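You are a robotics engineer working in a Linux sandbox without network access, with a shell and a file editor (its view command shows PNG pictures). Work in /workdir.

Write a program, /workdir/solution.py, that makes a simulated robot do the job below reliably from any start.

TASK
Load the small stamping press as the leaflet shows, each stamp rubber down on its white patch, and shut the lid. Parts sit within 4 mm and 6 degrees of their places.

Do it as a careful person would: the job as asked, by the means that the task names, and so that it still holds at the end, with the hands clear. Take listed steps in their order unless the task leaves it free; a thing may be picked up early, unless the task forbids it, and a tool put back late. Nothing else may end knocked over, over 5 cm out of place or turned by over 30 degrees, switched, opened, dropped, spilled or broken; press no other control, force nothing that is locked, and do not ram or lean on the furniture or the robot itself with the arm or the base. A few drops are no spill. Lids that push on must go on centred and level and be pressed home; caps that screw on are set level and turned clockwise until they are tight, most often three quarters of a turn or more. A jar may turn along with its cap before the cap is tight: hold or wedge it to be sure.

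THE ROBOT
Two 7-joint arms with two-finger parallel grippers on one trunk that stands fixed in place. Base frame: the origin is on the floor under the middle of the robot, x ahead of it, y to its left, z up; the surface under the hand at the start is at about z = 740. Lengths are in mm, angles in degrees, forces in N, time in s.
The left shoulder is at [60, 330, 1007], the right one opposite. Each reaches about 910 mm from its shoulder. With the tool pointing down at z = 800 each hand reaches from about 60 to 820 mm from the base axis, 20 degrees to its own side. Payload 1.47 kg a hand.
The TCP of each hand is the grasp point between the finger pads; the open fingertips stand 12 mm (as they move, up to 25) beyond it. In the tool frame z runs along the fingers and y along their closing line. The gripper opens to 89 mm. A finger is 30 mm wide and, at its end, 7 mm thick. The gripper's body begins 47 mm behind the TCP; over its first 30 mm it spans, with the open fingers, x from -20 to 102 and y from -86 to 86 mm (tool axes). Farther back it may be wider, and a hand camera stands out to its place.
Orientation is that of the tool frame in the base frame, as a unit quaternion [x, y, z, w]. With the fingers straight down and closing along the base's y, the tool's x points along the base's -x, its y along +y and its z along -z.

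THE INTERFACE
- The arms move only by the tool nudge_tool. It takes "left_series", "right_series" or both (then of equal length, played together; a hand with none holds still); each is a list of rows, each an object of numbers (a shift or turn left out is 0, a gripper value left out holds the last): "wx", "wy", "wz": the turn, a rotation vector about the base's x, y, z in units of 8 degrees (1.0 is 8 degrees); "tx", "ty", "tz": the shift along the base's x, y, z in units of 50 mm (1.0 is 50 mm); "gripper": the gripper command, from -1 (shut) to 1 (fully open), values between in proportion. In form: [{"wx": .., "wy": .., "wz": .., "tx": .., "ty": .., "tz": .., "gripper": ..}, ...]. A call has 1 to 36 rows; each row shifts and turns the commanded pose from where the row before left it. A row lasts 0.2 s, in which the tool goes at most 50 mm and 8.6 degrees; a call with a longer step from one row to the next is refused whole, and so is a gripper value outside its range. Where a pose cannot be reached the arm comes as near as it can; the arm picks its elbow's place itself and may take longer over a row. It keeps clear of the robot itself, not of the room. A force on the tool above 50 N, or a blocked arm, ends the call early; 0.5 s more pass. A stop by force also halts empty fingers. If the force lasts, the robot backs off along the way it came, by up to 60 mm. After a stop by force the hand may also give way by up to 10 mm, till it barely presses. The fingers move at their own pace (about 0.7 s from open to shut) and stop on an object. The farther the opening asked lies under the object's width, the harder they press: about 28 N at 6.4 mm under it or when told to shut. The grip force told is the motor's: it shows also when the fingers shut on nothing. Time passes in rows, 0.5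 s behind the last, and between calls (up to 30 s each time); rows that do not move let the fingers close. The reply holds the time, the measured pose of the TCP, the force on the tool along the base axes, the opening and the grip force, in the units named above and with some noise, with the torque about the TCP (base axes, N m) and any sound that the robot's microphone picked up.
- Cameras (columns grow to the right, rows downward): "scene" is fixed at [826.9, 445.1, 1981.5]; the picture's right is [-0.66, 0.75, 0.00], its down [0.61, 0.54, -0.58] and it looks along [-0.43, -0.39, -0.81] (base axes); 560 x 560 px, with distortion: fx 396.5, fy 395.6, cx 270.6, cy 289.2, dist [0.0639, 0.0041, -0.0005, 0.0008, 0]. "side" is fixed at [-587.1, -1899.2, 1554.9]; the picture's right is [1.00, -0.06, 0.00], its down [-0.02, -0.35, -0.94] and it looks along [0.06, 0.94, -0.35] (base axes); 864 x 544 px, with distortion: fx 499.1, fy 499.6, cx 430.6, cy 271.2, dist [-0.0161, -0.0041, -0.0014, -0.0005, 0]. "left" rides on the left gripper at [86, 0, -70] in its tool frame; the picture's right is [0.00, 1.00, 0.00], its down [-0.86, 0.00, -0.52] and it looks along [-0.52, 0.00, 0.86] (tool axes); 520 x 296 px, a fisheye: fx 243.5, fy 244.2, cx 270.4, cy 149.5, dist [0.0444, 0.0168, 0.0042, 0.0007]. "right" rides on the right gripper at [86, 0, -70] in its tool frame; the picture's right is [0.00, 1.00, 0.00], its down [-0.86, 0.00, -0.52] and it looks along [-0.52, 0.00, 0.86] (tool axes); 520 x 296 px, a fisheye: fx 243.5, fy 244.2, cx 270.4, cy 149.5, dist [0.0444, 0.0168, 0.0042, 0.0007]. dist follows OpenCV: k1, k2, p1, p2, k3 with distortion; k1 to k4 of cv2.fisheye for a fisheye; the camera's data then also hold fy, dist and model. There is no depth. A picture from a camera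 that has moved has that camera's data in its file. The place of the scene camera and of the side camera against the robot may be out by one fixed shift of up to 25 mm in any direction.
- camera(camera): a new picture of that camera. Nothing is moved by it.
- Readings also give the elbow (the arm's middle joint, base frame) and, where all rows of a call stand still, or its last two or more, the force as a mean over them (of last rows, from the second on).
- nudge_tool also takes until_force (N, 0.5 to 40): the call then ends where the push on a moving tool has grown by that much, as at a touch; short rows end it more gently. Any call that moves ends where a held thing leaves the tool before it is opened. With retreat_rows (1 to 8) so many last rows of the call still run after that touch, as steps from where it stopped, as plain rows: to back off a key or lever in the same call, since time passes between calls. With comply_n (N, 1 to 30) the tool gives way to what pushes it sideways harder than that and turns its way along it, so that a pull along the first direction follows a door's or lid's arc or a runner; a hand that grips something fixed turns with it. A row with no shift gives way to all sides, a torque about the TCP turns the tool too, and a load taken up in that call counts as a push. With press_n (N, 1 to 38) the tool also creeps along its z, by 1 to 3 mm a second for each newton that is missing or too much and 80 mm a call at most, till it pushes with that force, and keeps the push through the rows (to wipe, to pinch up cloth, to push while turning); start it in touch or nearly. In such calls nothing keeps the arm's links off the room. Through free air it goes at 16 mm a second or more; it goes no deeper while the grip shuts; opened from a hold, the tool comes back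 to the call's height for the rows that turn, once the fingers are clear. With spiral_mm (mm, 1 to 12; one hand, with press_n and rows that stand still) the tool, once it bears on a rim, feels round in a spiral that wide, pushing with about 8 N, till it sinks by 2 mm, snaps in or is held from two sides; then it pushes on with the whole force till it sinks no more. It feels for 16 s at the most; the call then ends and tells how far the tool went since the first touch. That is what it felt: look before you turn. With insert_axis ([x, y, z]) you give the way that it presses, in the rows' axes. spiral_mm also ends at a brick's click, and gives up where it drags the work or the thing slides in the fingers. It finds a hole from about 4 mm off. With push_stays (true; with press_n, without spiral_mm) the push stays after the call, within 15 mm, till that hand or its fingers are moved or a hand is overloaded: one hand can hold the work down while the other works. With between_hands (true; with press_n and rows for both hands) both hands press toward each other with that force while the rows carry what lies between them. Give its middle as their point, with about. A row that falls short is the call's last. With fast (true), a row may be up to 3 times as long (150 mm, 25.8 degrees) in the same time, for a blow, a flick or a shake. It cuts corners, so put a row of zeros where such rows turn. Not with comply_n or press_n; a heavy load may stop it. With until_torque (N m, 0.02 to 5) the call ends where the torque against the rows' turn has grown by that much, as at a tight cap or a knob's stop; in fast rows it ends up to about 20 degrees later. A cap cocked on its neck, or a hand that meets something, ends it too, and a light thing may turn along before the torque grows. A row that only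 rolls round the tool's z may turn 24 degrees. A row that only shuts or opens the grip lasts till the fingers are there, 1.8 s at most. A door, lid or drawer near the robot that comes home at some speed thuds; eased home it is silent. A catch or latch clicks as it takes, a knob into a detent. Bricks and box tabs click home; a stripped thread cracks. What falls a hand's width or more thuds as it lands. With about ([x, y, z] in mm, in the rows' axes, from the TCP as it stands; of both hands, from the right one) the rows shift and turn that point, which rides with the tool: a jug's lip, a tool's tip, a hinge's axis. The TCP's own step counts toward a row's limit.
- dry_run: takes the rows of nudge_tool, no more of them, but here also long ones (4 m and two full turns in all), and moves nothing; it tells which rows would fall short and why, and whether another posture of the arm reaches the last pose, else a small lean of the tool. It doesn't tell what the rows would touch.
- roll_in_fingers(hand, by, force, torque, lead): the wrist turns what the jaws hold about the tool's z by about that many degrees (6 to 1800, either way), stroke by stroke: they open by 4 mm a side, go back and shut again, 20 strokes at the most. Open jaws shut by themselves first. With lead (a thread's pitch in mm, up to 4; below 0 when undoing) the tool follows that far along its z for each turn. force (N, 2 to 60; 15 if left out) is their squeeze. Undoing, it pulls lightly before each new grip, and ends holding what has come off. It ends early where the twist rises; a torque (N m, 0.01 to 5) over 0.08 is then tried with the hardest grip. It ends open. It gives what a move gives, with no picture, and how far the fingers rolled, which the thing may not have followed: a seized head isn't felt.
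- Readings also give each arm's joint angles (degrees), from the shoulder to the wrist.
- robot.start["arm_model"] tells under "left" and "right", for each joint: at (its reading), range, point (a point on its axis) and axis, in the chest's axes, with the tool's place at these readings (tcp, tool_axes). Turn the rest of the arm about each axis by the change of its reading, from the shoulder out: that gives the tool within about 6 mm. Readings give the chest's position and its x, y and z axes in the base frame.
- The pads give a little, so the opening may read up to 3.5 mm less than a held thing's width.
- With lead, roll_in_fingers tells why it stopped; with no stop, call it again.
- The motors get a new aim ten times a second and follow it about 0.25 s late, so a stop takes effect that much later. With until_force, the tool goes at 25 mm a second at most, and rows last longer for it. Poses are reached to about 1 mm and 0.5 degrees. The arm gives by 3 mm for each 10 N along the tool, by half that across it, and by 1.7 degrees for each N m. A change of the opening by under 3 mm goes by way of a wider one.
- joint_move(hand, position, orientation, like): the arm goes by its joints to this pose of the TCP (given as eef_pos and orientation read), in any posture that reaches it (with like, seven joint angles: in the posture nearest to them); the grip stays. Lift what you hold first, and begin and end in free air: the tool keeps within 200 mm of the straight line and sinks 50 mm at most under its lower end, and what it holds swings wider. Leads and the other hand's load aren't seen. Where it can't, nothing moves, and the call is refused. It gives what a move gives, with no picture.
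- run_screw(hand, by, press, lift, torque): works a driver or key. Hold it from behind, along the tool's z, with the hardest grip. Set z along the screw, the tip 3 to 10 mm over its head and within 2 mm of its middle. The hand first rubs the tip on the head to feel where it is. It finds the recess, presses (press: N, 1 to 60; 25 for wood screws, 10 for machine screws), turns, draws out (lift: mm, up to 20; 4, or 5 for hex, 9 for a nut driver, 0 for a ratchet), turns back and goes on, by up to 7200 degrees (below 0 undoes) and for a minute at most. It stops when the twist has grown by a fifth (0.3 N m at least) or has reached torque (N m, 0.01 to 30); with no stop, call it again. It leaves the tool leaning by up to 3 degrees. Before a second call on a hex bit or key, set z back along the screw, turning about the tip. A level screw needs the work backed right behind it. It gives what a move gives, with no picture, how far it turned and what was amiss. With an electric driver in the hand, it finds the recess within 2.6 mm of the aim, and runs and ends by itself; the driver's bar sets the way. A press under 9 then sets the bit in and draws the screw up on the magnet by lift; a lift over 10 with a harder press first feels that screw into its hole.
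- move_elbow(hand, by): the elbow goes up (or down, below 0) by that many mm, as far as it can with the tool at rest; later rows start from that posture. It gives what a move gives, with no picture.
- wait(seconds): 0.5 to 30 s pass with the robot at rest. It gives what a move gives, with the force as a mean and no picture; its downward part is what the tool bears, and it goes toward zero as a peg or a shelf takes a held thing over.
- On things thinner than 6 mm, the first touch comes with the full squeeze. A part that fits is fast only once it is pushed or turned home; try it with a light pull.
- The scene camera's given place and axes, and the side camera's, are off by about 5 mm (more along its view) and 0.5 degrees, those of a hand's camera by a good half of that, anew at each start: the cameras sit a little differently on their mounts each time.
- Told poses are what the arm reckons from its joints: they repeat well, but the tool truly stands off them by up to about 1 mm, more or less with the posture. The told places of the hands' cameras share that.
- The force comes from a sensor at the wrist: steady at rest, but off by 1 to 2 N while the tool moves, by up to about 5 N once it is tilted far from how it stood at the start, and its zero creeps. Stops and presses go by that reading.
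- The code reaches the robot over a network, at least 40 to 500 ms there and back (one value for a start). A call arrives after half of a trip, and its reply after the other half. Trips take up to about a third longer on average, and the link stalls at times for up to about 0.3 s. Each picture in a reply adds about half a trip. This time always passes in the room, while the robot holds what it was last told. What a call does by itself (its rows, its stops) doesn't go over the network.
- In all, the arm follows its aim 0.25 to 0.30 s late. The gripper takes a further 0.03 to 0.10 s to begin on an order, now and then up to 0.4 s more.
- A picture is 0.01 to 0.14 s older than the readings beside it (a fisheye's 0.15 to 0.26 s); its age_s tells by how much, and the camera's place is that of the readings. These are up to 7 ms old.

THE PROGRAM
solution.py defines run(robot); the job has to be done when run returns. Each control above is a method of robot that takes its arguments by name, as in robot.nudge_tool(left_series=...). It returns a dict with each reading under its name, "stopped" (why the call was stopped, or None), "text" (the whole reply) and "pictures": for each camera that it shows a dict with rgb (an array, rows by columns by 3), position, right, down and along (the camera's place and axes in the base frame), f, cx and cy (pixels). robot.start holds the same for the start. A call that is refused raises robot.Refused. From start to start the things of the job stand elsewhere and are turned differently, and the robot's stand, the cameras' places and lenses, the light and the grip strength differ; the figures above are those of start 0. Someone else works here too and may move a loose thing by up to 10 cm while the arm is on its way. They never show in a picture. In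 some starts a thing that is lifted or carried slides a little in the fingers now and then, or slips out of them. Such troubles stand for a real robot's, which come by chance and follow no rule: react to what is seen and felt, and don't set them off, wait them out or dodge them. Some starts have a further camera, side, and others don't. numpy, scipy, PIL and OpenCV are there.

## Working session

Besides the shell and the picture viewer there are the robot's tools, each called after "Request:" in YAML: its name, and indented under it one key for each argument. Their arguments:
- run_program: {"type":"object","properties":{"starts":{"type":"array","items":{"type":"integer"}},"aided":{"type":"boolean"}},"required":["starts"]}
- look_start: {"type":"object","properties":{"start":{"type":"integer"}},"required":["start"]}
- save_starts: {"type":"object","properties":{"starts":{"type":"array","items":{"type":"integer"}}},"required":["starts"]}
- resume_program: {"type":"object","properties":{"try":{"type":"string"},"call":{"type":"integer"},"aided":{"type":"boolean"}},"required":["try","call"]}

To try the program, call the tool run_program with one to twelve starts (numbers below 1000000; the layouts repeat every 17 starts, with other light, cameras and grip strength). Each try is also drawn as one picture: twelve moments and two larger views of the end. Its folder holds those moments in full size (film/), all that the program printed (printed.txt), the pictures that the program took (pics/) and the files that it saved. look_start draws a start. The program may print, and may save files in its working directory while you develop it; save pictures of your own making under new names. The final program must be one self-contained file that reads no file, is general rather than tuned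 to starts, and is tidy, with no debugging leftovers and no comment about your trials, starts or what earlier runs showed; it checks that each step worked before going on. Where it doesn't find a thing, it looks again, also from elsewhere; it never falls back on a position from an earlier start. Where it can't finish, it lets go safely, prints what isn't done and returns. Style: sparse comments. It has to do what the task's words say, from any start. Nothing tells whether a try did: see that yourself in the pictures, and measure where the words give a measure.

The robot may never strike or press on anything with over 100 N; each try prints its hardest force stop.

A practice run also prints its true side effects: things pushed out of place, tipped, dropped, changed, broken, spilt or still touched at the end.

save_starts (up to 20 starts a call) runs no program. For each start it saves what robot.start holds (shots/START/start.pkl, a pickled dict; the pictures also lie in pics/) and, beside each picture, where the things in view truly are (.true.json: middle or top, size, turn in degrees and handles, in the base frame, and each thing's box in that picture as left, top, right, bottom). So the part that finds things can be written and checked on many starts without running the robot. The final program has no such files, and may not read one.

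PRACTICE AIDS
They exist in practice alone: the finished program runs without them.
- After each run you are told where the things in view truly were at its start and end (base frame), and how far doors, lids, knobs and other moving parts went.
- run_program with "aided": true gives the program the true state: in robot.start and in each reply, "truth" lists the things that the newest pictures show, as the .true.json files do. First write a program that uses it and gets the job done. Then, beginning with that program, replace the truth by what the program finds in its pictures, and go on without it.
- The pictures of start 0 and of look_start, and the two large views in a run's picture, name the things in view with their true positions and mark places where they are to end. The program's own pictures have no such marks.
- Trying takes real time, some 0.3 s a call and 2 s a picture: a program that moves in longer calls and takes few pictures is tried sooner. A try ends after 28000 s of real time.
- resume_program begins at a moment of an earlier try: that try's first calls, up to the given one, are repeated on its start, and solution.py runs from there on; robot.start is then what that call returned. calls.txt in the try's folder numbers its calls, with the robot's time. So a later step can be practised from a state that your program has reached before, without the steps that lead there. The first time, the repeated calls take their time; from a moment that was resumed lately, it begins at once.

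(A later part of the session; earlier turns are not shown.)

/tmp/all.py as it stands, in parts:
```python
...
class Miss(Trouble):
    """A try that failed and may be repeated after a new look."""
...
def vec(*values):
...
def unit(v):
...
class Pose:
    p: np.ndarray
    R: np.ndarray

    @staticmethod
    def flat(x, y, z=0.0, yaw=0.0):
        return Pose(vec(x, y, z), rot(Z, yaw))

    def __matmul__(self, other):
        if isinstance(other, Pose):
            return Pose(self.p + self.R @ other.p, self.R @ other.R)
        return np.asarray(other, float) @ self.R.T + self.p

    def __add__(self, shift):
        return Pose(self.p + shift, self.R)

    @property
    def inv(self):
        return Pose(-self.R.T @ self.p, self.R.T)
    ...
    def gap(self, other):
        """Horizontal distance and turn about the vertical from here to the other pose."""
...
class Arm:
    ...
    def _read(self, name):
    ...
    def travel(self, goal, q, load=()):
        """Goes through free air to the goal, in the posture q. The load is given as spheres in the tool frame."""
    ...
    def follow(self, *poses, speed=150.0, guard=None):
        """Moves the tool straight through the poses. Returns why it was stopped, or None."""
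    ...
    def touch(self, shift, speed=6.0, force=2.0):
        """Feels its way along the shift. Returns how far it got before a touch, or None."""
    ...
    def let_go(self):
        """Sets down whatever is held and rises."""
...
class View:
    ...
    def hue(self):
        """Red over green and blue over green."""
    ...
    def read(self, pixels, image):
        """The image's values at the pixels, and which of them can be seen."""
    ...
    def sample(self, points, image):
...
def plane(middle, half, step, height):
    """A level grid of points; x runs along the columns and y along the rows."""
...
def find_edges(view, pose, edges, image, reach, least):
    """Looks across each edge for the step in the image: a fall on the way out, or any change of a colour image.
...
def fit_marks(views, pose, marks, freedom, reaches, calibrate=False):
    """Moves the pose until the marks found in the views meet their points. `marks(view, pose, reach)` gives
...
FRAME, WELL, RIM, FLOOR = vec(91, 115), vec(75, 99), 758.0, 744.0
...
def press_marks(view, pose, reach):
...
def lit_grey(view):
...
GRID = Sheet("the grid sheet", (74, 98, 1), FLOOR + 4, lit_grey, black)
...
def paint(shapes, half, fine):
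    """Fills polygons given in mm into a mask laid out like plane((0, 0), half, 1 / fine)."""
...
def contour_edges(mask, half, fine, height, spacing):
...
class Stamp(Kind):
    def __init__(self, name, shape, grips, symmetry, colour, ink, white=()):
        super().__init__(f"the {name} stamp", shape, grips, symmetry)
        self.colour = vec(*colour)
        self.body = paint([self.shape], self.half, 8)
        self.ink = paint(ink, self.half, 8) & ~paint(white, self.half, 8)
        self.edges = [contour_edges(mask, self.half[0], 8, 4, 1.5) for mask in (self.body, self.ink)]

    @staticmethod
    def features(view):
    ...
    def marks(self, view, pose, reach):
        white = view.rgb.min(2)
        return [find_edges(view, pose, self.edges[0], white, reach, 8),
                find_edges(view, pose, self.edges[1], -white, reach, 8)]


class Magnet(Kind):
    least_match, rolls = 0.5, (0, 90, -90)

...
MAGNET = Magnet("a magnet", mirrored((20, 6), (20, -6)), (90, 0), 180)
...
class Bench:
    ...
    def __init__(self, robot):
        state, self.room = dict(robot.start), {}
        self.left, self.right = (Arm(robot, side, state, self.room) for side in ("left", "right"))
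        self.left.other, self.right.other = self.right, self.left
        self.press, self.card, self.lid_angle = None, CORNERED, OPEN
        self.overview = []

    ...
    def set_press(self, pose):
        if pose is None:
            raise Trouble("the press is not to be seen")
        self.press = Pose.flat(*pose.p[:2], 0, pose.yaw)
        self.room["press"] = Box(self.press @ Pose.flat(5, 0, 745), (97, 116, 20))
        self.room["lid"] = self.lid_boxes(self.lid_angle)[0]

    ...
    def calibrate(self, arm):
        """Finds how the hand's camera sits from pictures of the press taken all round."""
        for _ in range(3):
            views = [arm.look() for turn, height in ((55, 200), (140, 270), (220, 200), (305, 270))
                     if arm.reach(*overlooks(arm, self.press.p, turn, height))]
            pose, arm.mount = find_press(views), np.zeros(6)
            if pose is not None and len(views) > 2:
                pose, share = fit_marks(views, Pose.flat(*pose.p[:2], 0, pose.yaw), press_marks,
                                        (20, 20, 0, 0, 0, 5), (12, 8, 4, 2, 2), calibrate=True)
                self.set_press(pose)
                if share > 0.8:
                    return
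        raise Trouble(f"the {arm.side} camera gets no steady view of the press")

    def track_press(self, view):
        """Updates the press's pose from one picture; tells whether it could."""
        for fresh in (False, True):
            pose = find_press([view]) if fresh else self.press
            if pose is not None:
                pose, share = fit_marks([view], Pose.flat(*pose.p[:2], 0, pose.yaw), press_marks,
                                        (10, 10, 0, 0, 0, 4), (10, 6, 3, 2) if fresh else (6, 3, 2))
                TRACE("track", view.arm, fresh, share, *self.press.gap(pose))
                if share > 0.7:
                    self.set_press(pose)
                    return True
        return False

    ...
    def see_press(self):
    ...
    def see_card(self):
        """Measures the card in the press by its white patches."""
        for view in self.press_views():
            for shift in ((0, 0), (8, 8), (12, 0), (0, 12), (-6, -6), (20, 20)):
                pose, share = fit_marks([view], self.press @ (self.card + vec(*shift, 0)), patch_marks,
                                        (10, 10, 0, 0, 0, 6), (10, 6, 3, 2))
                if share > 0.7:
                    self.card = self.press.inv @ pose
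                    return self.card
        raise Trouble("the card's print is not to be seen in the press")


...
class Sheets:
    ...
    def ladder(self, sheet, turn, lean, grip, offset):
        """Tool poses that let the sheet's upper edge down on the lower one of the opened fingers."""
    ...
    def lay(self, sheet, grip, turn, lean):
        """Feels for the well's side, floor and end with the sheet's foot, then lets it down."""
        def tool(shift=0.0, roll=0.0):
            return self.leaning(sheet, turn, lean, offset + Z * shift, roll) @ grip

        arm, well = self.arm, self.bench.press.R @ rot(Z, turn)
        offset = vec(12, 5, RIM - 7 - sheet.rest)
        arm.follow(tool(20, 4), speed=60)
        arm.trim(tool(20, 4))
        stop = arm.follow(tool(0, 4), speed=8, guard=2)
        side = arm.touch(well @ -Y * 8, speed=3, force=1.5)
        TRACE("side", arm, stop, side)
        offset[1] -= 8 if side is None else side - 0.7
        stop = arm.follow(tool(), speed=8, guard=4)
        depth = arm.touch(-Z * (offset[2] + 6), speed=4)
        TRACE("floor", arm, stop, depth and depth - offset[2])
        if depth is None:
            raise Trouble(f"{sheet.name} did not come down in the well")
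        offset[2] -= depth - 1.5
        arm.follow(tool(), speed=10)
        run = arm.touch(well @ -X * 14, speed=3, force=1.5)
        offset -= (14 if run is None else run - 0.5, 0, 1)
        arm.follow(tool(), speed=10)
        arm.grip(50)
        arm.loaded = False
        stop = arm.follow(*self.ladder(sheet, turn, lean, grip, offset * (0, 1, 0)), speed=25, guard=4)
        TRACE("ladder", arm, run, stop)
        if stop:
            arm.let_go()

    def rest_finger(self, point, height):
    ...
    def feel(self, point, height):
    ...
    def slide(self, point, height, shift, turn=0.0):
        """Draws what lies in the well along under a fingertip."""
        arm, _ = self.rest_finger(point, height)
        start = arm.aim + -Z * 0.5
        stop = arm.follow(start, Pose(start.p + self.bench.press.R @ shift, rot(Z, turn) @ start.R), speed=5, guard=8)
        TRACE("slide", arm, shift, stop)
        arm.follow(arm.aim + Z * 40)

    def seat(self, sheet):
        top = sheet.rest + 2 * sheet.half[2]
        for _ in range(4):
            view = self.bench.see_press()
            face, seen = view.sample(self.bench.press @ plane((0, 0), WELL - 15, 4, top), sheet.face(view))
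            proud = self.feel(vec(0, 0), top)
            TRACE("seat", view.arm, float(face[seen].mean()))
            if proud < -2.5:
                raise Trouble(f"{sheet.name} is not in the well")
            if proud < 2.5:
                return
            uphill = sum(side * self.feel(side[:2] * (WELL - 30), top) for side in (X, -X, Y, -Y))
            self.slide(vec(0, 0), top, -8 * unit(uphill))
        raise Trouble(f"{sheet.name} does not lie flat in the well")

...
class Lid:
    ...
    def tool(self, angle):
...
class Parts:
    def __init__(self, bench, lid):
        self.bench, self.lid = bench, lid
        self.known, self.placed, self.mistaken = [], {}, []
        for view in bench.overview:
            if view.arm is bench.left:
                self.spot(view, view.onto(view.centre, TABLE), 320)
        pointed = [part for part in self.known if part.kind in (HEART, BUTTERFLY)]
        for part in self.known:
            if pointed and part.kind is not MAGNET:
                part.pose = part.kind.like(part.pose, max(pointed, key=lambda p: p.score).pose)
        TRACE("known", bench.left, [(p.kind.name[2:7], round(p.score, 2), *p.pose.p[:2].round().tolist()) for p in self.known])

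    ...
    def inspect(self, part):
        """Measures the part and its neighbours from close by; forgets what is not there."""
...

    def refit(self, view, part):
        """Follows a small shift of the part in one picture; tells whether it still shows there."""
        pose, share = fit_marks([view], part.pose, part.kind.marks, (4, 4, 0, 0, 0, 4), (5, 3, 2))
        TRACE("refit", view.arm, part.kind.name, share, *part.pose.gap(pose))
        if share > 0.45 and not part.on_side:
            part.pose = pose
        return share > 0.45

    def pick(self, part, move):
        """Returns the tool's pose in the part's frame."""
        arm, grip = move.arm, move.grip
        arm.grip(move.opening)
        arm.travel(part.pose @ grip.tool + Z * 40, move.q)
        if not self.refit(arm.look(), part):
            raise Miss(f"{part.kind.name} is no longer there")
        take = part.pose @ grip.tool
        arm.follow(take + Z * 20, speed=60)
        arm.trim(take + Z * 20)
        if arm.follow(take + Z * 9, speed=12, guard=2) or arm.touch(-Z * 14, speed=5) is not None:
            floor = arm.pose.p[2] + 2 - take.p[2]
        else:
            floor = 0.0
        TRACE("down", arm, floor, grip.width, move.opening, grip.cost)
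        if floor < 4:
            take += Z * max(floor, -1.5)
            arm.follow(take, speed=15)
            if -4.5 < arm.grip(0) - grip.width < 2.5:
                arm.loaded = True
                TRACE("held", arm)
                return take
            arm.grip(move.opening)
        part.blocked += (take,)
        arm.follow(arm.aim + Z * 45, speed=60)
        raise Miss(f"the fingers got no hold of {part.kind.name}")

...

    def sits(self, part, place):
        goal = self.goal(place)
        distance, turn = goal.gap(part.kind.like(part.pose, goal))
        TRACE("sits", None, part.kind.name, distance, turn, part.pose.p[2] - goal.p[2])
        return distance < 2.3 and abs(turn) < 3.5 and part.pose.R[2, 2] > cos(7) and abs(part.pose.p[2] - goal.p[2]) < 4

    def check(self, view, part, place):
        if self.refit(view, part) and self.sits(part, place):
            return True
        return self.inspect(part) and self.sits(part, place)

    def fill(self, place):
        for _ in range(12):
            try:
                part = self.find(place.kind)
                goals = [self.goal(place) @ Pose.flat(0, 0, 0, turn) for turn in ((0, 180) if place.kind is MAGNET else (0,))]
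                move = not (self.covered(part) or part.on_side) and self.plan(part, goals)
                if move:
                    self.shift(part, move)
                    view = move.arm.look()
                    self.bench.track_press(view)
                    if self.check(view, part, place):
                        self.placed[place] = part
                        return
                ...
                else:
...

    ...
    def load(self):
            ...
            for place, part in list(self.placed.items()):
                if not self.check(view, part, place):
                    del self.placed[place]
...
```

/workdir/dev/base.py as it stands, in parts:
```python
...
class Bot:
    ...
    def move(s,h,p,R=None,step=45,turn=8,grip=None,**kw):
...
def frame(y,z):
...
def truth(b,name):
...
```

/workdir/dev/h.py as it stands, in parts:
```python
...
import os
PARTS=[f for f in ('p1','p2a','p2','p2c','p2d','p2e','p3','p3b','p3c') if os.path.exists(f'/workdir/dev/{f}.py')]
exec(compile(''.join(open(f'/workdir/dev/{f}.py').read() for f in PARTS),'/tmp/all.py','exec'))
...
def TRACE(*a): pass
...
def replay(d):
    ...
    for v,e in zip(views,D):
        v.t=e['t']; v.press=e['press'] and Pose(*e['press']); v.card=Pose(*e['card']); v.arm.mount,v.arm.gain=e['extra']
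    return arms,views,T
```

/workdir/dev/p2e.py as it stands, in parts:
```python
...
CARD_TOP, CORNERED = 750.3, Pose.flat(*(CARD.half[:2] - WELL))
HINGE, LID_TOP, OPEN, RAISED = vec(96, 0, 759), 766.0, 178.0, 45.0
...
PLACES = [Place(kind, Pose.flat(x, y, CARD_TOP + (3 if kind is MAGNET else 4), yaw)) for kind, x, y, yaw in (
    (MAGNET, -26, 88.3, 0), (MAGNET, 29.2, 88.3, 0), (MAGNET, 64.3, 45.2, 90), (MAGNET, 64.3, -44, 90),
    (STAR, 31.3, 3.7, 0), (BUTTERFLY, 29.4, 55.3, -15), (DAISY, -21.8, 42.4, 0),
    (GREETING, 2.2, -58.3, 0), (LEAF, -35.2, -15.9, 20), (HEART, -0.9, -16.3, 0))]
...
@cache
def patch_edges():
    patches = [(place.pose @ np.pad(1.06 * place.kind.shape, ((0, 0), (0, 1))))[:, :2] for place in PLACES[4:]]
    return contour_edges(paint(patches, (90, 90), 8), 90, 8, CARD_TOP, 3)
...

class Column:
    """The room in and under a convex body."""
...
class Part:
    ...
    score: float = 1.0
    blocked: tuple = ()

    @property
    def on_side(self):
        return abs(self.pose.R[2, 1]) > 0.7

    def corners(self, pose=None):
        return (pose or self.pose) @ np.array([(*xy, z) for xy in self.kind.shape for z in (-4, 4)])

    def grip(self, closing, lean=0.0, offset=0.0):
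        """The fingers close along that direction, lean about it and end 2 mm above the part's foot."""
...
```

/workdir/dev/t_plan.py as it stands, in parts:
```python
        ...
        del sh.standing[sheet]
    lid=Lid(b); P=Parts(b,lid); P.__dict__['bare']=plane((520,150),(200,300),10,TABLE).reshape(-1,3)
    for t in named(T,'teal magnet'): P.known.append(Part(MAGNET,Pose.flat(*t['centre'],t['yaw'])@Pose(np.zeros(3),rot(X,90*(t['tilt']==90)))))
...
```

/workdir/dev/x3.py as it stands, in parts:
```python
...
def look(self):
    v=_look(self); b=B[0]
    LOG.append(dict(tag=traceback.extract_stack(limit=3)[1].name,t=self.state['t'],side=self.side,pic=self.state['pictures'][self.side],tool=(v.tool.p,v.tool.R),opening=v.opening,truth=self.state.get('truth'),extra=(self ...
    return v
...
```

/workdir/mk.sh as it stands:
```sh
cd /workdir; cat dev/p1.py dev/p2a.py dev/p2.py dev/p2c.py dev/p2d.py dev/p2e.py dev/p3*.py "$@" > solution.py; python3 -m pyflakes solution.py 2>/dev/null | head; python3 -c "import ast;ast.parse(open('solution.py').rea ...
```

View /workdir/v/a.png

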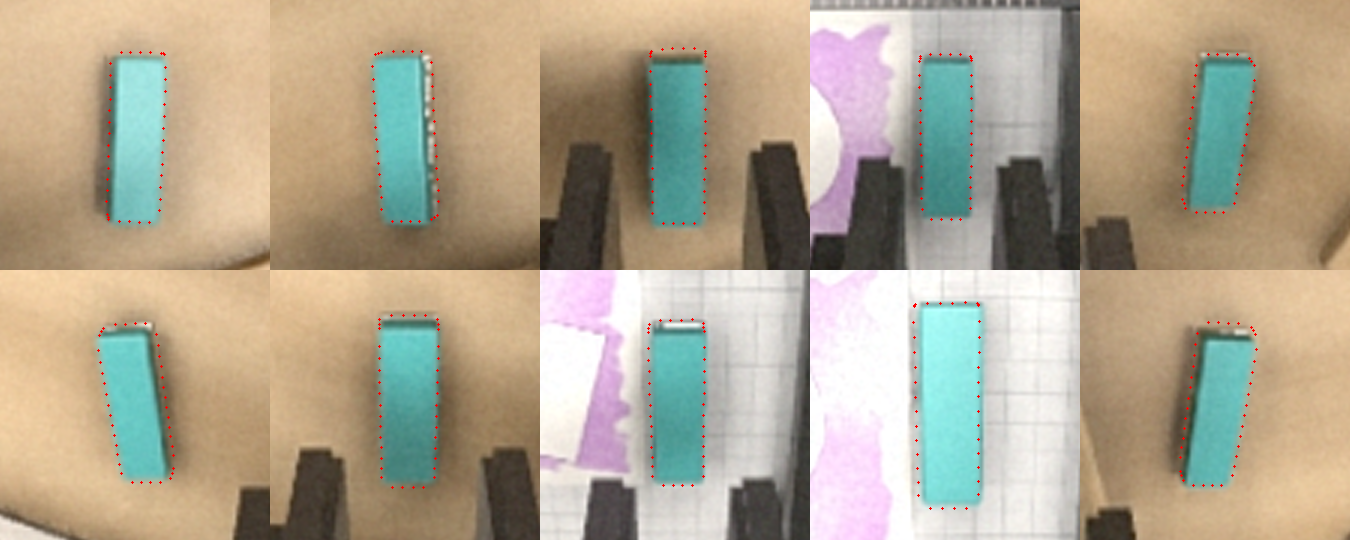

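```bash
cd /workdir && cat > dev/ed.py <<'E'
def sub(f,*pairs):
    p=f'/workdir/dev/{f}.py'; s=open(p).read()
    for a,b in zip(pairs[::2],pairs[1::2]):
        assert s.count(a)==1,(f,s.count(a),a); s=s.replace(a,b)
    open(p,'w').write(s)
E
cat > /tmp/e.py <<'E'
exec(open('/workdir/dev/ed.py').read())
s=open('/workdir/dev/p2e.py').read(); a=s.index('@cache\ndef patch_edges'); b=s.index('class Column')
open('/workdir/dev/p2e.py','w').write(s[:a]+s[b:])
sub('p2e','    blocked: tuple = ()\n','    blocked: tuple = ()\n    doubted: bool = False\n')
sub('p2c','''        self.edges = [contour_edges(mask, self.half[0], 8, 4, 1.5) for mask in (self.body, self.ink)]
''','''        self.edges = [contour_edges(mask, self.half[0], 8, 4, 1.5) for mask in (self.body, self.ink)]
        self.patch = contour_edges(paint([1.06 * self.shape], self.half, 8), self.half[0], 8, -4, 2)
''','''                find_edges(view, pose, self.edges[1], -white, reach, 8)]
''','''                find_edges(view, pose, self.edges[1], -white, reach, 8)]

    def patch_marks(self, view, pose, reach):
        return [find_edges(view, pose, self.patch, -view.hue.min(-1), reach, 0.03)]
''')
sub('p1','''    @property
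    def opening(self):''','''    @property
    def force(self):
        return self._read("ft_force")

    @property
    def opening(self):''')
sub('p3','''self.press, self.card, self.lid_angle = None, CORNERED, OPEN
        self.overview = []''','''self.press, self.card, self.lid_angle = None, None, OPEN
        self.overview, self.placed = [], {}''',
'''        self.press = Pose.flat(*pose.p[:2], 0, pose.yaw)
''','''        before, self.press = self.press, Pose.flat(*pose.p[:2], 0, pose.yaw)
        for part in self.placed.values():
            part.pose = self.press @ before.inv @ part.pose
''',
'''    def track_press(self, view):''','''    def print_marks(self, view, card, reach):
        """The parts that are in their places and the white patches that are still free."""
        found = []
        for place in PLACES:
            part = self.placed.get(place)
            if part or place.kind is not MAGNET:
                where = (self.press @ self.card).inv @ part.pose if part else place.pose
                marks = place.kind.marks if part else place.kind.patch_marks
                found += [(where @ points, *rest) for points, *rest in marks(view, card @ where, reach)]
        return found

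    def all_marks(self, view, press, reach):
        inside = self.print_marks(view, press @ self.card, reach) if self.card else []
        return press_marks(view, press, reach) + [(self.card @ points, *rest) for points, *rest in inside]

    def track_press(self, view):''',
'''pose.yaw), press_marks,
                                        (10, 10, 0, 0, 0, 4), (10, 6, 3, 2) if fresh else (6, 3, 2))''','''pose.yaw), self.all_marks,
                                        (10, 10, 0, 0, 0, 4), (10, 6, 3, 2) if fresh else (6, 3, 2))''',
'''                if share > 0.7:
                    self.set_press(pose)
                    return True''','''                if share > 0.6 and (fresh or self.press.gap(pose)[0] < 7):
                    self.set_press(pose)
                    return True''',
'''        """Measures the card in the press by its white patches."""
''','''        """Measures the card in the press by its white patches."""
        self.card = None
''',
'''self.press @ (self.card + vec(*shift, 0)), patch_marks,''','''self.press @ (CORNERED + vec(*shift, 0)), self.print_marks,''',
'''        stop = arm.follow(tool(0, 4), speed=8, guard=2)
''','''        calm = arm.force
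        stop = arm.follow(tool(0, 4), speed=8, guard=2)
''',
'''side - 0.7
        stop = arm.follow(tool(), speed=8, guard=4)
        depth = arm.touch(-Z * (offset[2] + 6), speed=4)
''','''side - 1.2
        stop = arm.follow(tool(), speed=8, guard=4)
        for _ in range(3):
            pushed = (arm.force - calm) @ well[:, 1]
            TRACE("pushed", arm, pushed)
            if abs(pushed) > 1:
                offset[1] += 0.7 * np.sign(pushed)
                arm.follow(tool(), speed=10)
        depth = arm.touch(-Z * (offset[2] + 6), speed=4, force=3)
''',
'''        stop = arm.follow(*self.ladder(sheet, turn, lean, grip, offset * (0, 1, 0)), speed=25, guard=4)
        TRACE("ladder", arm, run, stop)
        if stop:
            arm.let_go()
''','''        *rungs, away, up = self.ladder(sheet, turn, lean, grip, offset * (0, 1, 0))
        stop = arm.follow(*rungs, speed=25, guard=4)
        if not stop:
            home = arm.touch(well @ -X * (2 + 2 * sheet.half[2]), speed=3, force=1.5)
            TRACE("ladder", arm, run, home)
            arm.follow(away, up, speed=25, guard=4)
        TRACE("ladder", arm, stop)
        arm.let_go()
''',
'''start = arm.aim + -Z * 0.5''','''start = arm.aim + -Z * 0.8''',
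'''        for _ in range(4):
            view = self.bench.see_press()
            face, seen = view.sample(self.bench.press @ plane((0, 0), WELL - 15, 4, top), sheet.face(view))
            proud = self.feel(vec(0, 0), top)
            TRACE("seat", view.arm, float(face[seen].mean()))
            if proud < -2.5:
''','''        for _ in range(6):
            view = self.bench.see_press()
            dark, seen = view.sample(self.bench.press @ plane((0, 0), WELL - 15, 4, top), 1 - lit_grey(view))
            proud = self.feel(vec(0, 0), top)
            if proud < -2.5 or (sheet is GRID and dark[seen].mean() > 0.5):
''','''-8 * unit(uphill)''','''-20 * unit(uphill)''')
sub('p3c','self.known, self.placed, self.mistaken = [], {}, []','self.known, self.placed, self.mistaken = [], bench.placed, []',
'''    def refit(self, view, part):
        """Follows a small shift of the part in one picture; tells whether it still shows there."""
        pose, share = fit_marks([view], part.pose, part.kind.marks, (4, 4, 0, 0, 0, 4), (5, 3, 2))
        TRACE("refit", view.arm, part.kind.name, share, *part.pose.gap(pose))
        if share > 0.45 and not part.on_side:
            part.pose = pose
        return share > 0.45
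''','''    @staticmethod
    def refit(view, part):
        """The part's pose in one picture, or None if it is not about where it was."""
        pose, share = fit_marks([view], part.pose, part.kind.marks, (4, 4, 0, 0, 0, 4), (5, 3, 2))
        TRACE("refit", view.arm, part.kind.name, share, *part.pose.gap(pose))
        return pose if share > 0.5 else None
''','''        arm, grip = move.arm, move.grip
        arm.grip(move.opening)
        arm.travel(part.pose @ grip.tool + Z * 40, move.q)
        if not self.refit(arm.look(), part):
            raise Miss(f"{part.kind.name} is no longer there")
        take = part.pose @ grip.tool
''','''        arm, grip, take = move.arm, move.grip, part.pose @ move.grip.tool
        arm.grip(move.opening)
        arm.travel(take + Z * 40, move.q)
        pose = self.refit(arm.look(), part)
        part.doubted = not part.doubted and (pose is None or part.pose.gap(pose)[0] > 3)
        if part.doubted:
            raise Miss(f"{part.kind.name} is no longer there")
''','''"""Returns the tool's pose in the part's frame."""''','''"""Returns the tool's pose at the grip."""''',
'''    def sits(self, part, place):''','''    def sits(self, part, place, within):''',
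'''distance < 2.3 and abs(turn) < 3.5 and''','''distance < within and abs(turn) < 1.5 * within and''',
'''    def check(self, view, part, place):
        if self.refit(view, part) and self.sits(part, place):
            return True
        return self.inspect(part) and self.sits(part, place)
''','''    def check(self, view, part, place, within):
        pose = self.refit(view, part)
        part.pose = pose or part.pose
        return (pose and self.sits(part, place, within)) or (self.inspect(part) and self.sits(part, place, within))
''','''        for _ in range(12):
            try:''','''        for attempt in range(12):
            try:''','''                    if self.check(view, part, place):''','''                    if self.check(view, part, place, min(2 + 0.3 * attempt, 2.9)):''',
'''                if not self.check(view, part, place):''','''                if not self.check(view, part, place, 3.2):''')
E
python3 /tmp/e.py && sed -i 's/card=(b.card.p,b.card.R)/card=b.card and (b.card.p,b.card.R)/' dev/x3.py && sed -i "s/v.card=Pose(\*e\['card'\])/v.card=e['card'] and Pose(*e['card'])/" dev/h.py && sed -i 's/    lid=Lid(b);/    b.card=CORNERED; lid=Lid(b);/' dev/t_plan.py && sh mk.sh dev/x3.py
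cat > dev/res.py <<'E'
"""Judges a run from the 'truly, at the end' line pasted on stdin is not needed: uses the log's last truth."""
E
rm dev/res.py; ls runs/013_start17; tail -3 runs/013_start17/printed.txt | cut -c1-200
```

```text
calls.txt
film
film.png
log.pkl
pics
printed.txt
solution.py
1089 miss the place for a magnet was not free 
Not done: magnets and stamps, shutting the lid (a magnet does not stay in its place).
END 1088.9 (array([486.2,  12.4,   0. ]), 121.6)
```

Request:
run_program:
  starts: [17,37]
  aided: true

```text
start 17: the program ran to its end; ended at 1699 s after 1199 calls; force stops 0; side effects: none; picture: runs/014_start17/film.png
truly, at the start (base frame, mm): small stamping press middle [484.0, 15.0, 749.0], turned 122.0 degrees; daisy rubber stamp middle [695.0, 362.0, 752.0], turned 90.0 degrees; butterfly rubber stamp middle [695.0, 298.0, 752.0], turned 90.0 degrees; star rubber stamp middle [697.0, 234.0, 752.0], turned 90.0 degrees; leaf rubber stamp middle [628.0, 370.0, 752.0], turned 90.0 degrees; heart rubber stamp middle [628.0, 322.0, 752.0], turned 90.0 degrees; greeting rubber stamp middle [628.0, 248.0, 752.0], turned 90.0 degrees; teal magnet middle [599.0, 461.0, 744.0], turned -16.0 degrees; teal magnet middle [710.0, 146.0, 744.0], turned -157.0 degrees; teal magnet middle [531.0, 409.0, 751.0], turned 55.0 degrees; teal magnet middle [775.0, 287.0, 744.0], turned -21.0 degrees; lilac card panel middle [618.0, -277.0, 803.0], turned -98.0 degrees; magnetic grid sheet middle [613.0, -316.0, 820.0], turned -98.0 degrees; thick foam pad middle [608.0, -356.0, 820.0], turned 82.0 degrees; small press lid middle [384.0, 176.0, 760.0], turned to 178.0 degrees (shut 0.0, open 178.0); sheet holder middle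 [613.0, -316.0, 756.0], turned -98.0 degrees
truly, at the end (base frame, mm): small stamping press middle [482.0, 14.0, 749.0], turned 122.0 degrees; daisy rubber stamp middle [480.0, -35.0, 760.0], turned -60.0 degrees; butterfly rubber stamp middle [444.0, 1.0, 756.0], turned -74.0 degrees; star rubber stamp middle [489.0, 26.0, 757.0], turned -58.0 degrees; leaf rubber stamp middle [540.0, -30.0, 762.0], turned -43.0 degrees; heart rubber stamp middle [521.0, 9.0, 759.0], turned -62.0 degrees; greeting rubber stamp middle [556.0, 30.0, 759.0], turned -63.0 degrees; teal magnet middle [436.0, 36.0, 753.0], turned 32.0 degrees; teal magnet middle [444.0, -63.0, 753.0], turned -58.0 degrees; teal magnet middle [521.0, 86.0, 753.0], turned 32.0 degrees; teal magnet middle [418.0, -17.0, 753.0], turned -58.0 degrees; lilac card panel middle [509.0, 3.0, 754.0], turned 121.0 degrees; magnetic grid sheet middle [484.0, 10.0, 749.0], turned 122.0 degrees; thick foam pad middle [484.0, 11.0, 746.0], turned 121.0 degrees; small press lid middle [383.0, 176.0, 760.0], turned to 178.0 degrees (shut 0.0, open 178.0); stamp board middle [610.0, 300.0, 744.0], turned -90.0 degrees
truly, parts that move: small press lid turns from 0 (shut) to 178 (open) degrees: 178 at the start, 178 to 178 on the way, 178 at the end
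1 25.9] y-0 t0 |teal m hand[141.4 -32.8  27. ] y90 t0 |lilac  hand[ 52.8 -64.7  25.9] y89 t4 |magnet hand[ 70.3 -45.5  30.8] y90 t0
1538 track False 0.37 1.2 -0.15  l o11.9
1538 track True 0.40 0.38 0.93  l o11.9
1538 hover False  l o11.9 |teal m hand[-2.2  0.2 25.1] y-0 t0
1545 put [-1.1  0.9 -0.4]  l o11.9 |teal m hand[-1.8  0.  25.4] y-0 t0
1553 track False 0.59 0.93 -1.6  l o15.1
1553 track True 0.58 0.94 -1.6  l o15.1
1558 track False 0.46 0.77 -1.1  l o15.1
1558 track True 0.41 0.45 0.93  l o15.1
1565 track False 0.54 2.1 -1.6  l o15.1
1565 track True 0.53 2.1 -1.6  l o15.1
1571 track False 0.60 0.69 -0.56  l o15.1
1571 track True 0.59 0.72 -0.51  l o15.1
1576 track False 0.69 0.28 0.20  l o15.1
1576 miss the place for a magnet was not free 
1582 inspect a magnet [520.6  85.3 752.9] 32 [0. 0. 1.] 1.0  l o15.1
1586 refit a magnet 0.89 0.73 0.17  l o21.9
1592 down 2.3 12 22.0 0.00  l o21.9
1594 held  l o11.9 |leaf r hand[  43.9 -108.3   16.6] y-75 t176
1598 track False 0.36 0.71 -0.41  l o11.9
1598 track True 0.38 2.0 -0.42  l o11.9
1598 hover False  l o11.9 |teal m hand[-1.1  0.4 25.2] y0 t0
1605 put [-0.1  0.   0.2]  l o11.9
1613 track False 0.58 1.1 -1.9  l o15.1
1613 track True 0.58 1.1 -1.9  l o15.1
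1618 track False 0.49 0.61 -1.2  l o15.1
1618 track True 0.49 0.65 -1.1  l o15.1
1625 track False 0.56 2.2 -1.7  l o14.9
1625 track True 0.56 2.2 -1.7  l o14.9
1631 track False 0.57 0.60 -0.48  l o15.1
1631 track True 0.56 0.61 -0.46  l o15.1
1636 track False 0.66 0.35 -0.03  l o15.1
1636 miss the place for a magnet was not free 
1642 inspect a magnet [520.7  85.4 753.2] 32 [0. 0. 1.] 0.99  l o15.1
1646 refit a magnet 0.91 0.45 0.44  l o21.9
1656 down 2.0 12 22.0 0.00  l o21.9
1658 held  l o11.9 |daisy  hand[ 97.8 -80.5  18.8] y88 t176 |star r hand[ 57.8 -33.5  21.5] y-90 t176
1661 track False 0.36 1.1 -0.27  l o11.9
1661 track True 0.38 0.36 0.77  l o11.9
1661 hover False  l o11.9
1668 put [-0.2 -0.1 -0.4]  l o11.9
1676 track False 0.57 0.74 -1.8  l o15.1
1676 track True 0.57 0.73 -1.8  l o15.1
1681 track False 0.49 1.1 -1.1  l o15.1
1681 track True 0.49 1.1 -1.1  l o15.1
1688 track False 0.58 1.8 -1.6  l o14.9
1688 track True 0.57 1.8 -1.6  l o14.9
1694 track False 0.59 0.41 -0.55  l o15.1
1694 track True 0.59 0.47 -0.63  l o15.1
1699 track False 0.63 0.43 -0.26  l o15.1
1699 miss the place for a magnet was not free 
Not done: magnets and stamps, shutting the lid (a magnet does not stay in its place).
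END 1699.3 (array([484.2,   9. ,   0. ]), 120.5)

start 37: the program ran to its end; ended at 887 s after 583 calls; force stops 0; side effects: none; picture: runs/014_start37/film.png
truly, at the start (base frame, mm): small stamping press middle [501.0, -25.0, 749.0], turned 129.0 degrees; daisy rubber stamp middle [695.0, 362.0, 752.0], turned 90.0 degrees; butterfly rubber stamp middle [695.0, 298.0, 752.0], turned 90.0 degrees; star rubber stamp middle [696.0, 234.0, 752.0], turned 90.0 degrees; leaf rubber stamp middle [628.0, 370.0, 752.0], turned 90.0 degrees; heart rubber stamp middle [627.0, 322.0, 752.0], turned 90.0 degrees; greeting rubber stamp middle [628.0, 248.0, 752.0], turned 90.0 degrees; teal magnet middle [472.0, 434.0, 744.0], turned 150.0 degrees; teal magnet middle [580.0, 421.0, 744.0], turned -23.0 degrees; teal magnet middle [698.0, 107.0, 744.0], turned -117.0 degrees; teal magnet middle [438.0, 375.0, 744.0], turned -105.0 degrees; lilac card panel middle [581.0, -286.0, 803.0], turned -93.0 degrees; magnetic grid sheet middle [579.0, -326.0, 820.0], turned -93.0 degrees; thick foam pad middle [577.0, -366.0, 820.0], turned 87.0 degrees; small press lid middle [382.0, 122.0, 760.0], turned to 178.0 degrees (shut 0.0, open 178.0); stamp board middle [610.0, 300.0, 744.0], turned -90.0 degrees
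truly, at the end (base frame, mm): small stamping press middle [503.0, -16.0, 749.0], turned 129.0 degrees; daisy rubber stamp middle [695.0, 362.0, 752.0], turned 90.0 degrees; butterfly rubber stamp middle [695.0, 298.0, 752.0], turned 90.0 degrees; star rubber stamp middle [696.0, 234.0, 752.0], turned 90.0 degrees; leaf rubber stamp middle [628.0, 370.0, 752.0], turned 90.0 degrees; heart rubber stamp middle [627.0, 322.0, 752.0], turned 90.0 degrees; greeting rubber stamp middle [628.0, 248.0, 752.0], turned 90.0 degrees; teal magnet middle [432.0, -62.0, 753.0], turned 135.0 degrees; teal magnet middle [580.0, 421.0, 744.0], turned -23.0 degrees; teal magnet middle [698.0, 107.0, 744.0], turned -117.0 degrees; teal magnet middle [476.0, -91.0, 755.0], turned -44.0 degrees; lilac card panel middle [513.0, -13.0, 750.0], turned 136.0 degrees; magnetic grid sheet middle [506.0, -19.0, 749.0], turned 129.0 degrees; thick foam pad middle [505.0, -19.0, 746.0], turned 129.0 degrees; teal napkin middle [616.0, 562.0, 762.0], its own corners [[526.0, 626.0, 783.0], [540.0, 497.0, 744.0], [699.0, 504.0, 744.0], [674.0, 623.0, 744.0]], 29% lying open; stamp board middle [610.0, 300.0, 744.0], turned -90.0 degrees
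truly, parts that move: small press lid turns from 0 (shut) to 178 (open) degrees: 178 at the start, 177.9 to 178 on the way, 178 at the end
.16  |teal m [ 12.4  84.1 753. ] y6 t0
637 inspect a magnet [581.3 421.6 743.5] 157 [-0.  0.  1.] 1.0  l o14.8
641 refit a magnet 1.0 0.10 0.20  l o22.1
648 down 7.6 12 22.0 0.00  l o22.1
649 miss the fingers got no hold of a magnet 
655 inspect a magnet [581.4 421.6 743.7] 157 [ 0. -0.  1.] 1.0  l o22.1
661 refit a magnet 1.0 0.74 0.16  l o49.9
669 down 6.1 40 50.0 2.0  l o49.9
671 miss the fingers got no hold of a magnet 
678 inspect a magnet [581.6 421.8 743.3] 157 [-0.  0.  1.] 1.0  l o49.9
682 refit a magnet 1.0 0.51 0.12  l o22.1
687 down 7.9 12 22.0 1.0  l o22.1
689 miss the fingers got no hold of a magnet 
694 inspect a magnet [581.5 421.6 743.8] 157 [0. 0. 1.] 1.0  l o22.1
700 refit a magnet 0.98 0.77 -0.40  l o49.9
709 down 6.1 40 50.0 3.0  l o49.9
710 miss the fingers got no hold of a magnet 
717 inspect a magnet [581.4 421.8 743.7] 157 [-0.  0.  1.] 1.0  l o49.9
722 refit a magnet 1.0 0.07 0.19  l o22.1
728 down 7.5 12 22.0 1.0  l o22.1
730 miss the fingers got no hold of a magnet 
735 inspect a magnet [581.2 421.8 743.6] 157 [0. 0. 1.] 1.0  l o22.1
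741 refit a magnet 1.0 0.63 0.43  l o49.9
750 down 6.4 40 50.0 3.0  l o49.9
751 miss the fingers got no hold of a magnet 
758 inspect a magnet [581.3 421.6 743.7] 157 [-0.  0.  1.] 1.0  l o49.9
763 refit a magnet 1.0 0.34 0.01  l o22.1
771 down 7.7 12 22.0 0.00  l o22.1
772 miss the fingers got no hold of a magnet 
778 inspect a magnet [581.3 421.7 743.9] 157 [ 0. -0.  1.] 1.0  l o22.1
784 refit a magnet 1.0 0.73 0.01  l o49.9
792 down 6.0 40 50.0 2.0  l o49.9
794 miss the fingers got no hold of a magnet 
801 inspect a magnet [581.5 421.7 743.6] 157 [-0.  0.  1.] 1.0  l o49.9
806 refit a magnet 1.0 0.34 0.30  l o22.1
814 down 7.6 12 22.0 1.0  l o22.1
816 miss the fingers got no hold of a magnet 
823 inspect a magnet [581.2 421.6 743.6] 157 [-0.  0.  1.] 1.0  l o22.1
829 refit a magnet 0.98 0.38 -0.00  l o49.9
838 down 6.3 40 50.0 3.0  l o49.9
839 miss the fingers got no hold of a magnet 
846 inspect a magnet [581.6 421.5 743.9] 157 [-0.  0.  1.] 1.0  l o49.9
851 refit a magnet 1.0 0.28 -0.06  l o22.1
860 down 7.4 12 22.0 1.0  l o22.1
862 miss the fingers got no hold of a magnet 
868 inspect a magnet [581.1 421.6 743.4] 157 [0. 0. 1.] 1.0  l o22.1
873 refit a magnet 0.88 0.57 0.38  l o49.9
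882 down 6.7 40 50.0 3.0  l o49.9
884 miss the fingers got no hold of a magnet 
Not done: magnets and stamps, shutting the lid (a magnet does not stay in its place).
END 887.1 (array([491.1, -20.5,   0. ]), 135.0)
```

```bash
cd /workdir && grep -v "track\|pushed" runs/014_start17/printed.txt | head -110 | cut -c1-190
```

```text
91 pinch None  r o4.1
95 out None  r o4.1 |thick  hand[ 0.4 -0.7 72.5] y49 t90
102 hover  r o4.1 |thick  hand[ 0.9  1.2 72.9] y85 t50
112 side None 5.5  r o4.1 |thick  [-15.8  -4.5 816. ] y-5 t50
118 floor None 0.27  r o4.1 |thick  [-14.8   0.8 802. ] y0 t50
129 ladder 1.6 None  r o50.0 |thick  [ -1.    0.4 766. ] y0 t16
132 ladder None  r o50.0 |thick  [  1.8   1.1 753. ] y0 t5
149 feel [0. 0.] 7.3  r o0.0
155 feel [45.  0.] 11.8  r o0.0
163 feel [-45.  -0.] 2.9  r o0.0
171 feel [ 0. 69.] 7.2  r o0.0
179 feel [ -0. -69.] 7.3  r o0.0
190 slide [-20.    0.2  -0. ] None  r o0.0 |thick  [  0.4   0.7 746. ] y0 t0
203 feel [0. 0.] -0.14  r o0.0
225 pinch None  r o1.6 |magnet hand[ 0.3 -0.1 72.2] y-90 t90
229 out None  r o1.6 |magnet hand[ 0.9 -0.9 72.3] y-89 t89
236 hover  r o1.6 |magnet hand[ 0.6  1.2 71.8] y85 t50
247 side None 5.8  r o1.6 |magnet [-14.9  -5.  815. ] y-5 t50
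252 floor None 0.33  r o1.6 |magnet [-14.    0.3 805. ] y0 t50
264 ladder 6.7 0.94  r o50.5 |magnet [ -1.8   1.  763. ] y0 t11
267 ladder None  r o50.5 |magnet [ -1.    0.4 749. ] y0 t0
285 feel [0. 0.] -0.64  r o0.0
305 pinch None  r o1.1
308 out None  r o1.1 |lilac  hand[ 0.7 -0.6 52.3] y85 t90
315 hover  r o1.1 |lilac  hand[ 0.7  0.5 51.1] y85 t50
324 side None 6.7  r o1.1 |lilac  [-22.8 -21.3 804. ] y-6 t50
329 floor None 3.4  r o1.1 |lilac  [-22.9 -17.7 793. ] y-1 t50
343 ladder None None  r o50.0 |lilac  [-18.2 -15.9 757. ] y0 t7
346 ladder None  r o50.0 |lilac  [-18.2 -15.9 750. ] y0 t0
354 card [-17.5 -15.5   0. ] 0.00  r o50.0
365 slide [-1.5 -3.5 -0. ] None  r o0.0 |lilac  [-17.9 -17.3 750. ] y0 t0
368 card [-17.5 -17.2   0. ] -0.03  r o0.0
368 known [('magne', 0.97, 708.0, 146.0), ('magne', 0.58, 398.0, 71.0), ('e sta', 0.93, 696.0, 235.0), ('e but', 0.94, 696.0, 300.0), ('e hea', 0.93, 628.0, 325.0), ('magne', 0.96, 771.0, 29
392 inspect a magnet [709.2 145.2 743.4] 23 [-0.  0.  1.] 1.0  r o0.0
402 refit a magnet 0.98 0.44 0.49  l o21.6
411 down 1.0 12 22.0 0.00  l o21.6
413 held  l o11.9 |press  [-200.5 -307.6  873. ] y147 t0
419 hover True  l o11.9 |teal m hand[-2.8  1.1 24.4] y-0 t0
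427 put [ 0.7 -0.2  0.3]  l o11.9 |teal m hand[-2.8  0.8 24. ] y0 t0
432 refit a magnet 1.0 2.0 0.10  l o15.1
432 sits a magnet 1.6 0.04 0.26 
438 inspect a magnet [774.5 287.4 742.9] 159 [-0. -0.  1.] 1.0  l o14.9
442 refit a magnet 1.0 0.39 -0.04  l o21.9
449 down 1.5 12 22.0 1.2  l o21.9
450 held  l o11.9
458 hover True  l o11.9 |teal m hand[-6.4  0.4 25.9] y-0 t0
466 put [-0.   0.9  0.5]  l o11.9 |teal m hand[-6.3  0.6 26.6] y-0 t0
471 refit a magnet 1.0 1.8 -0.00  l o14.9
471 sits a magnet 0.72 -0.07 0.54 
479 inspect a magnet [598.8 461.5 743. ] 164 [ 0. -0.  1.] 1.0  l o14.9
484 refit a magnet 0.65 0.35 -0.24  l o50.0
493 down 0.25 40 50.0 3.0  l o50.0
496 held  l o40.0 |teal m hand[-8.4  0.  21.5] y-90 t0
503 hover True  l o40.0 |teal m hand[-10.3   0.4  21.5] y-90 t0
511 put [ 0.6  0.3 -0.5]  l o40.0 |teal m hand[-10.4   1.4  21.1] y-90 t1
516 refit a magnet 0.62 1.2 2.2  l o44.0
516 sits a magnet 0.79 2.1 -0.48  |teal m [ 47.1  28.2 753. ] y-90 t0 |lilac  [-18.4 -18.1 750. ] y0 t0
524 inspect a magnet [528.9 407.5 750.2] 55 [-0.3 -0.   1. ] 0.98  l o44.0
528 refit a magnet 0.95 0.81 -0.29  l o21.9
536 down 4.0 12 22.0 0.00  l o21.9
538 held  l o12.4 |teal m hand[-4.6 -0.2 25.5] y-0 t19
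544 hover True  l o12.4 |teal m hand[-4.1  0.  25.9] y0 t11
552 put [ 0.  -0.4  3.7]  l o12.4 |teal m hand[132.9 -85.   27.7] y90 t0 |teal m hand[-4.4 -0.  26.4] y-0 t10 |teal m hand[132.7 -32.   27.4] y90 t0 |lilac  hand[ 43.9 -61.8  30.6] y90 t0 |m
557 refit a magnet 1.0 0.60 -0.08  l o15.1
557 sits a magnet 0.77 -0.14 3.7  |teal m [ 47.9  27.7 753. ] y-90 t0
566 inspect the star stamp [694.2 234.6 753.1] -90 [0. 0. 1.] 1.0  l o15.1
571 refit the star stamp 1.0 0.97 0.12  l o39.2
579 down 0.00 29 39.0 0.00  l o39.2
581 held  l o28.9 |star r hand[ 1.3 -0.2 23.7] y72 t180 |heart  hand[ -37.4 -105.1   25. ] y72 t180
588 hover True  l o28.9 |star r hand[ 3.6 -0.5 23.4] y72 t180
596 put [-0.2  0.   0.8]  l o28.9 |star r hand[ 3.2 -0.3 24.3] y72 t180
601 refit the star stamp 1.0 2.7 0.46  l o32.7
601 sits the star stamp 3.1 0.49 0.83 
608 inspect the star stamp [489.2  28.3 755.1] 123 [ 0. -0.  1.] 0.99  l o32.7
608 sits the star stamp 2.5 0.48 0.75 
614 inspect the star stamp [489.3  28.2 754.7] 122 [ 0. -0.  1.] 0.99  l o32.7
619 refit the star stamp 1.0 0.36 -0.06  l o38.9
628 down -0.72 29 39.0 0.00  l o38.9
630 held  l o28.9 |star r hand[ 1.1 -0.6 23.1] y72 t180
634 hover True  l o28.9 |star r hand[ 0.4 -0.4 23. ] y72 t180
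642 put [ 0.3  0.4 -0.4]  l o28.9 |star r hand[ 0.2 -0.2 23.1] y72 t180
647 refit the star stamp 1.0 0.85 0.15  l o32.7
647 sits the star stamp 1.4 0.24 -0.37 
656 inspect the butterfly stamp None  l o32.7
663 inspect the butterfly stamp [693.9 298.2 752.7] -90 [0. 0. 1.] 1.0  l o32.7
668 refit the butterfly stamp 1.0 0.50 -0.16  l o35.6
678 down -0.69 26 36.0 0.00  l o35.6
680 held  l o25.9 |butter hand[-1.  -1.  23.3] y-0 t179
688 hover True  l o25.9 |butter hand[-0.5  1.2 22.5] y-1 t179
697 put [ 0.1  0.3 -0.2]  l o25.9 |butter hand[-0.7  1.4 22.4] y-0 t179
702 refit the butterfly stamp 1.0 1.5 0.13  l o28.9
702 sits the butterfly stamp 0.70 0.08 -0.22  |butter [ 12.1  38.3 754. ] y165 t180 |star r [ 13. -13. 754.] y-180 t180 |teal m [ 14.3  75.8 753. ] y-180 t0
710 inspect the daisy stamp None  l o28.9
716 inspect the daisy stamp [693.9 362.2 752.3] -90 [0. 0. 1.] 1.0  l o28.9
722 refit the daisy stamp 1.0 0.73 -0.02  l o50.0
732 down 0.00 40 50.0 0.00  l o50.0
734 held  l o40.0 |daisy  hand[ 1.5  0.6 23.5] y90 t179
741 hover True  l o40.0 |daisy  hand[ 3.4  0.1 23.3] y90 t179
750 put [-0.6 -1.1  0.9]  l o40.0 |daisy  hand[ 3.4  0.6 23.5] y89 t180 |butter hand[12.6 52.2 23.2] y75 t180
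755 refit the daisy stamp 0.99 3.5 -0.33  l o43.5
755 sits the daisy stamp 4.8 -0.30 0.92 
761 inspect the daisy stamp [483.  -38.9 755.4] 121 [-0. -0.  1.] 0.97  l o43.5
761 sits the daisy stamp 4.4 -0.32 1.1 
767 inspect the daisy stamp [482.6 -38.5 754.8] 122 [0. 0. 1.] 0.97  l o43.5
772 refit the daisy stamp 1.0 0.56 -0.06  l o49.7
782 down -0.80 40 50.0 0.00  l o49.7
784 held  l o40.0 |daisy  hand[-0.2  1.  21.3] y89 t180
788 hover True  l o40.0 |daisy  hand[ 0.3  0.5 22.2] y89 t180
794 put [-0.1  0.5 -0.3]  l o40.0 |daisy  hand[-0.4  0.7 22.3] y89 t180
798 refit the daisy stamp 1.00 0.22 -0.21  l o43.5
```

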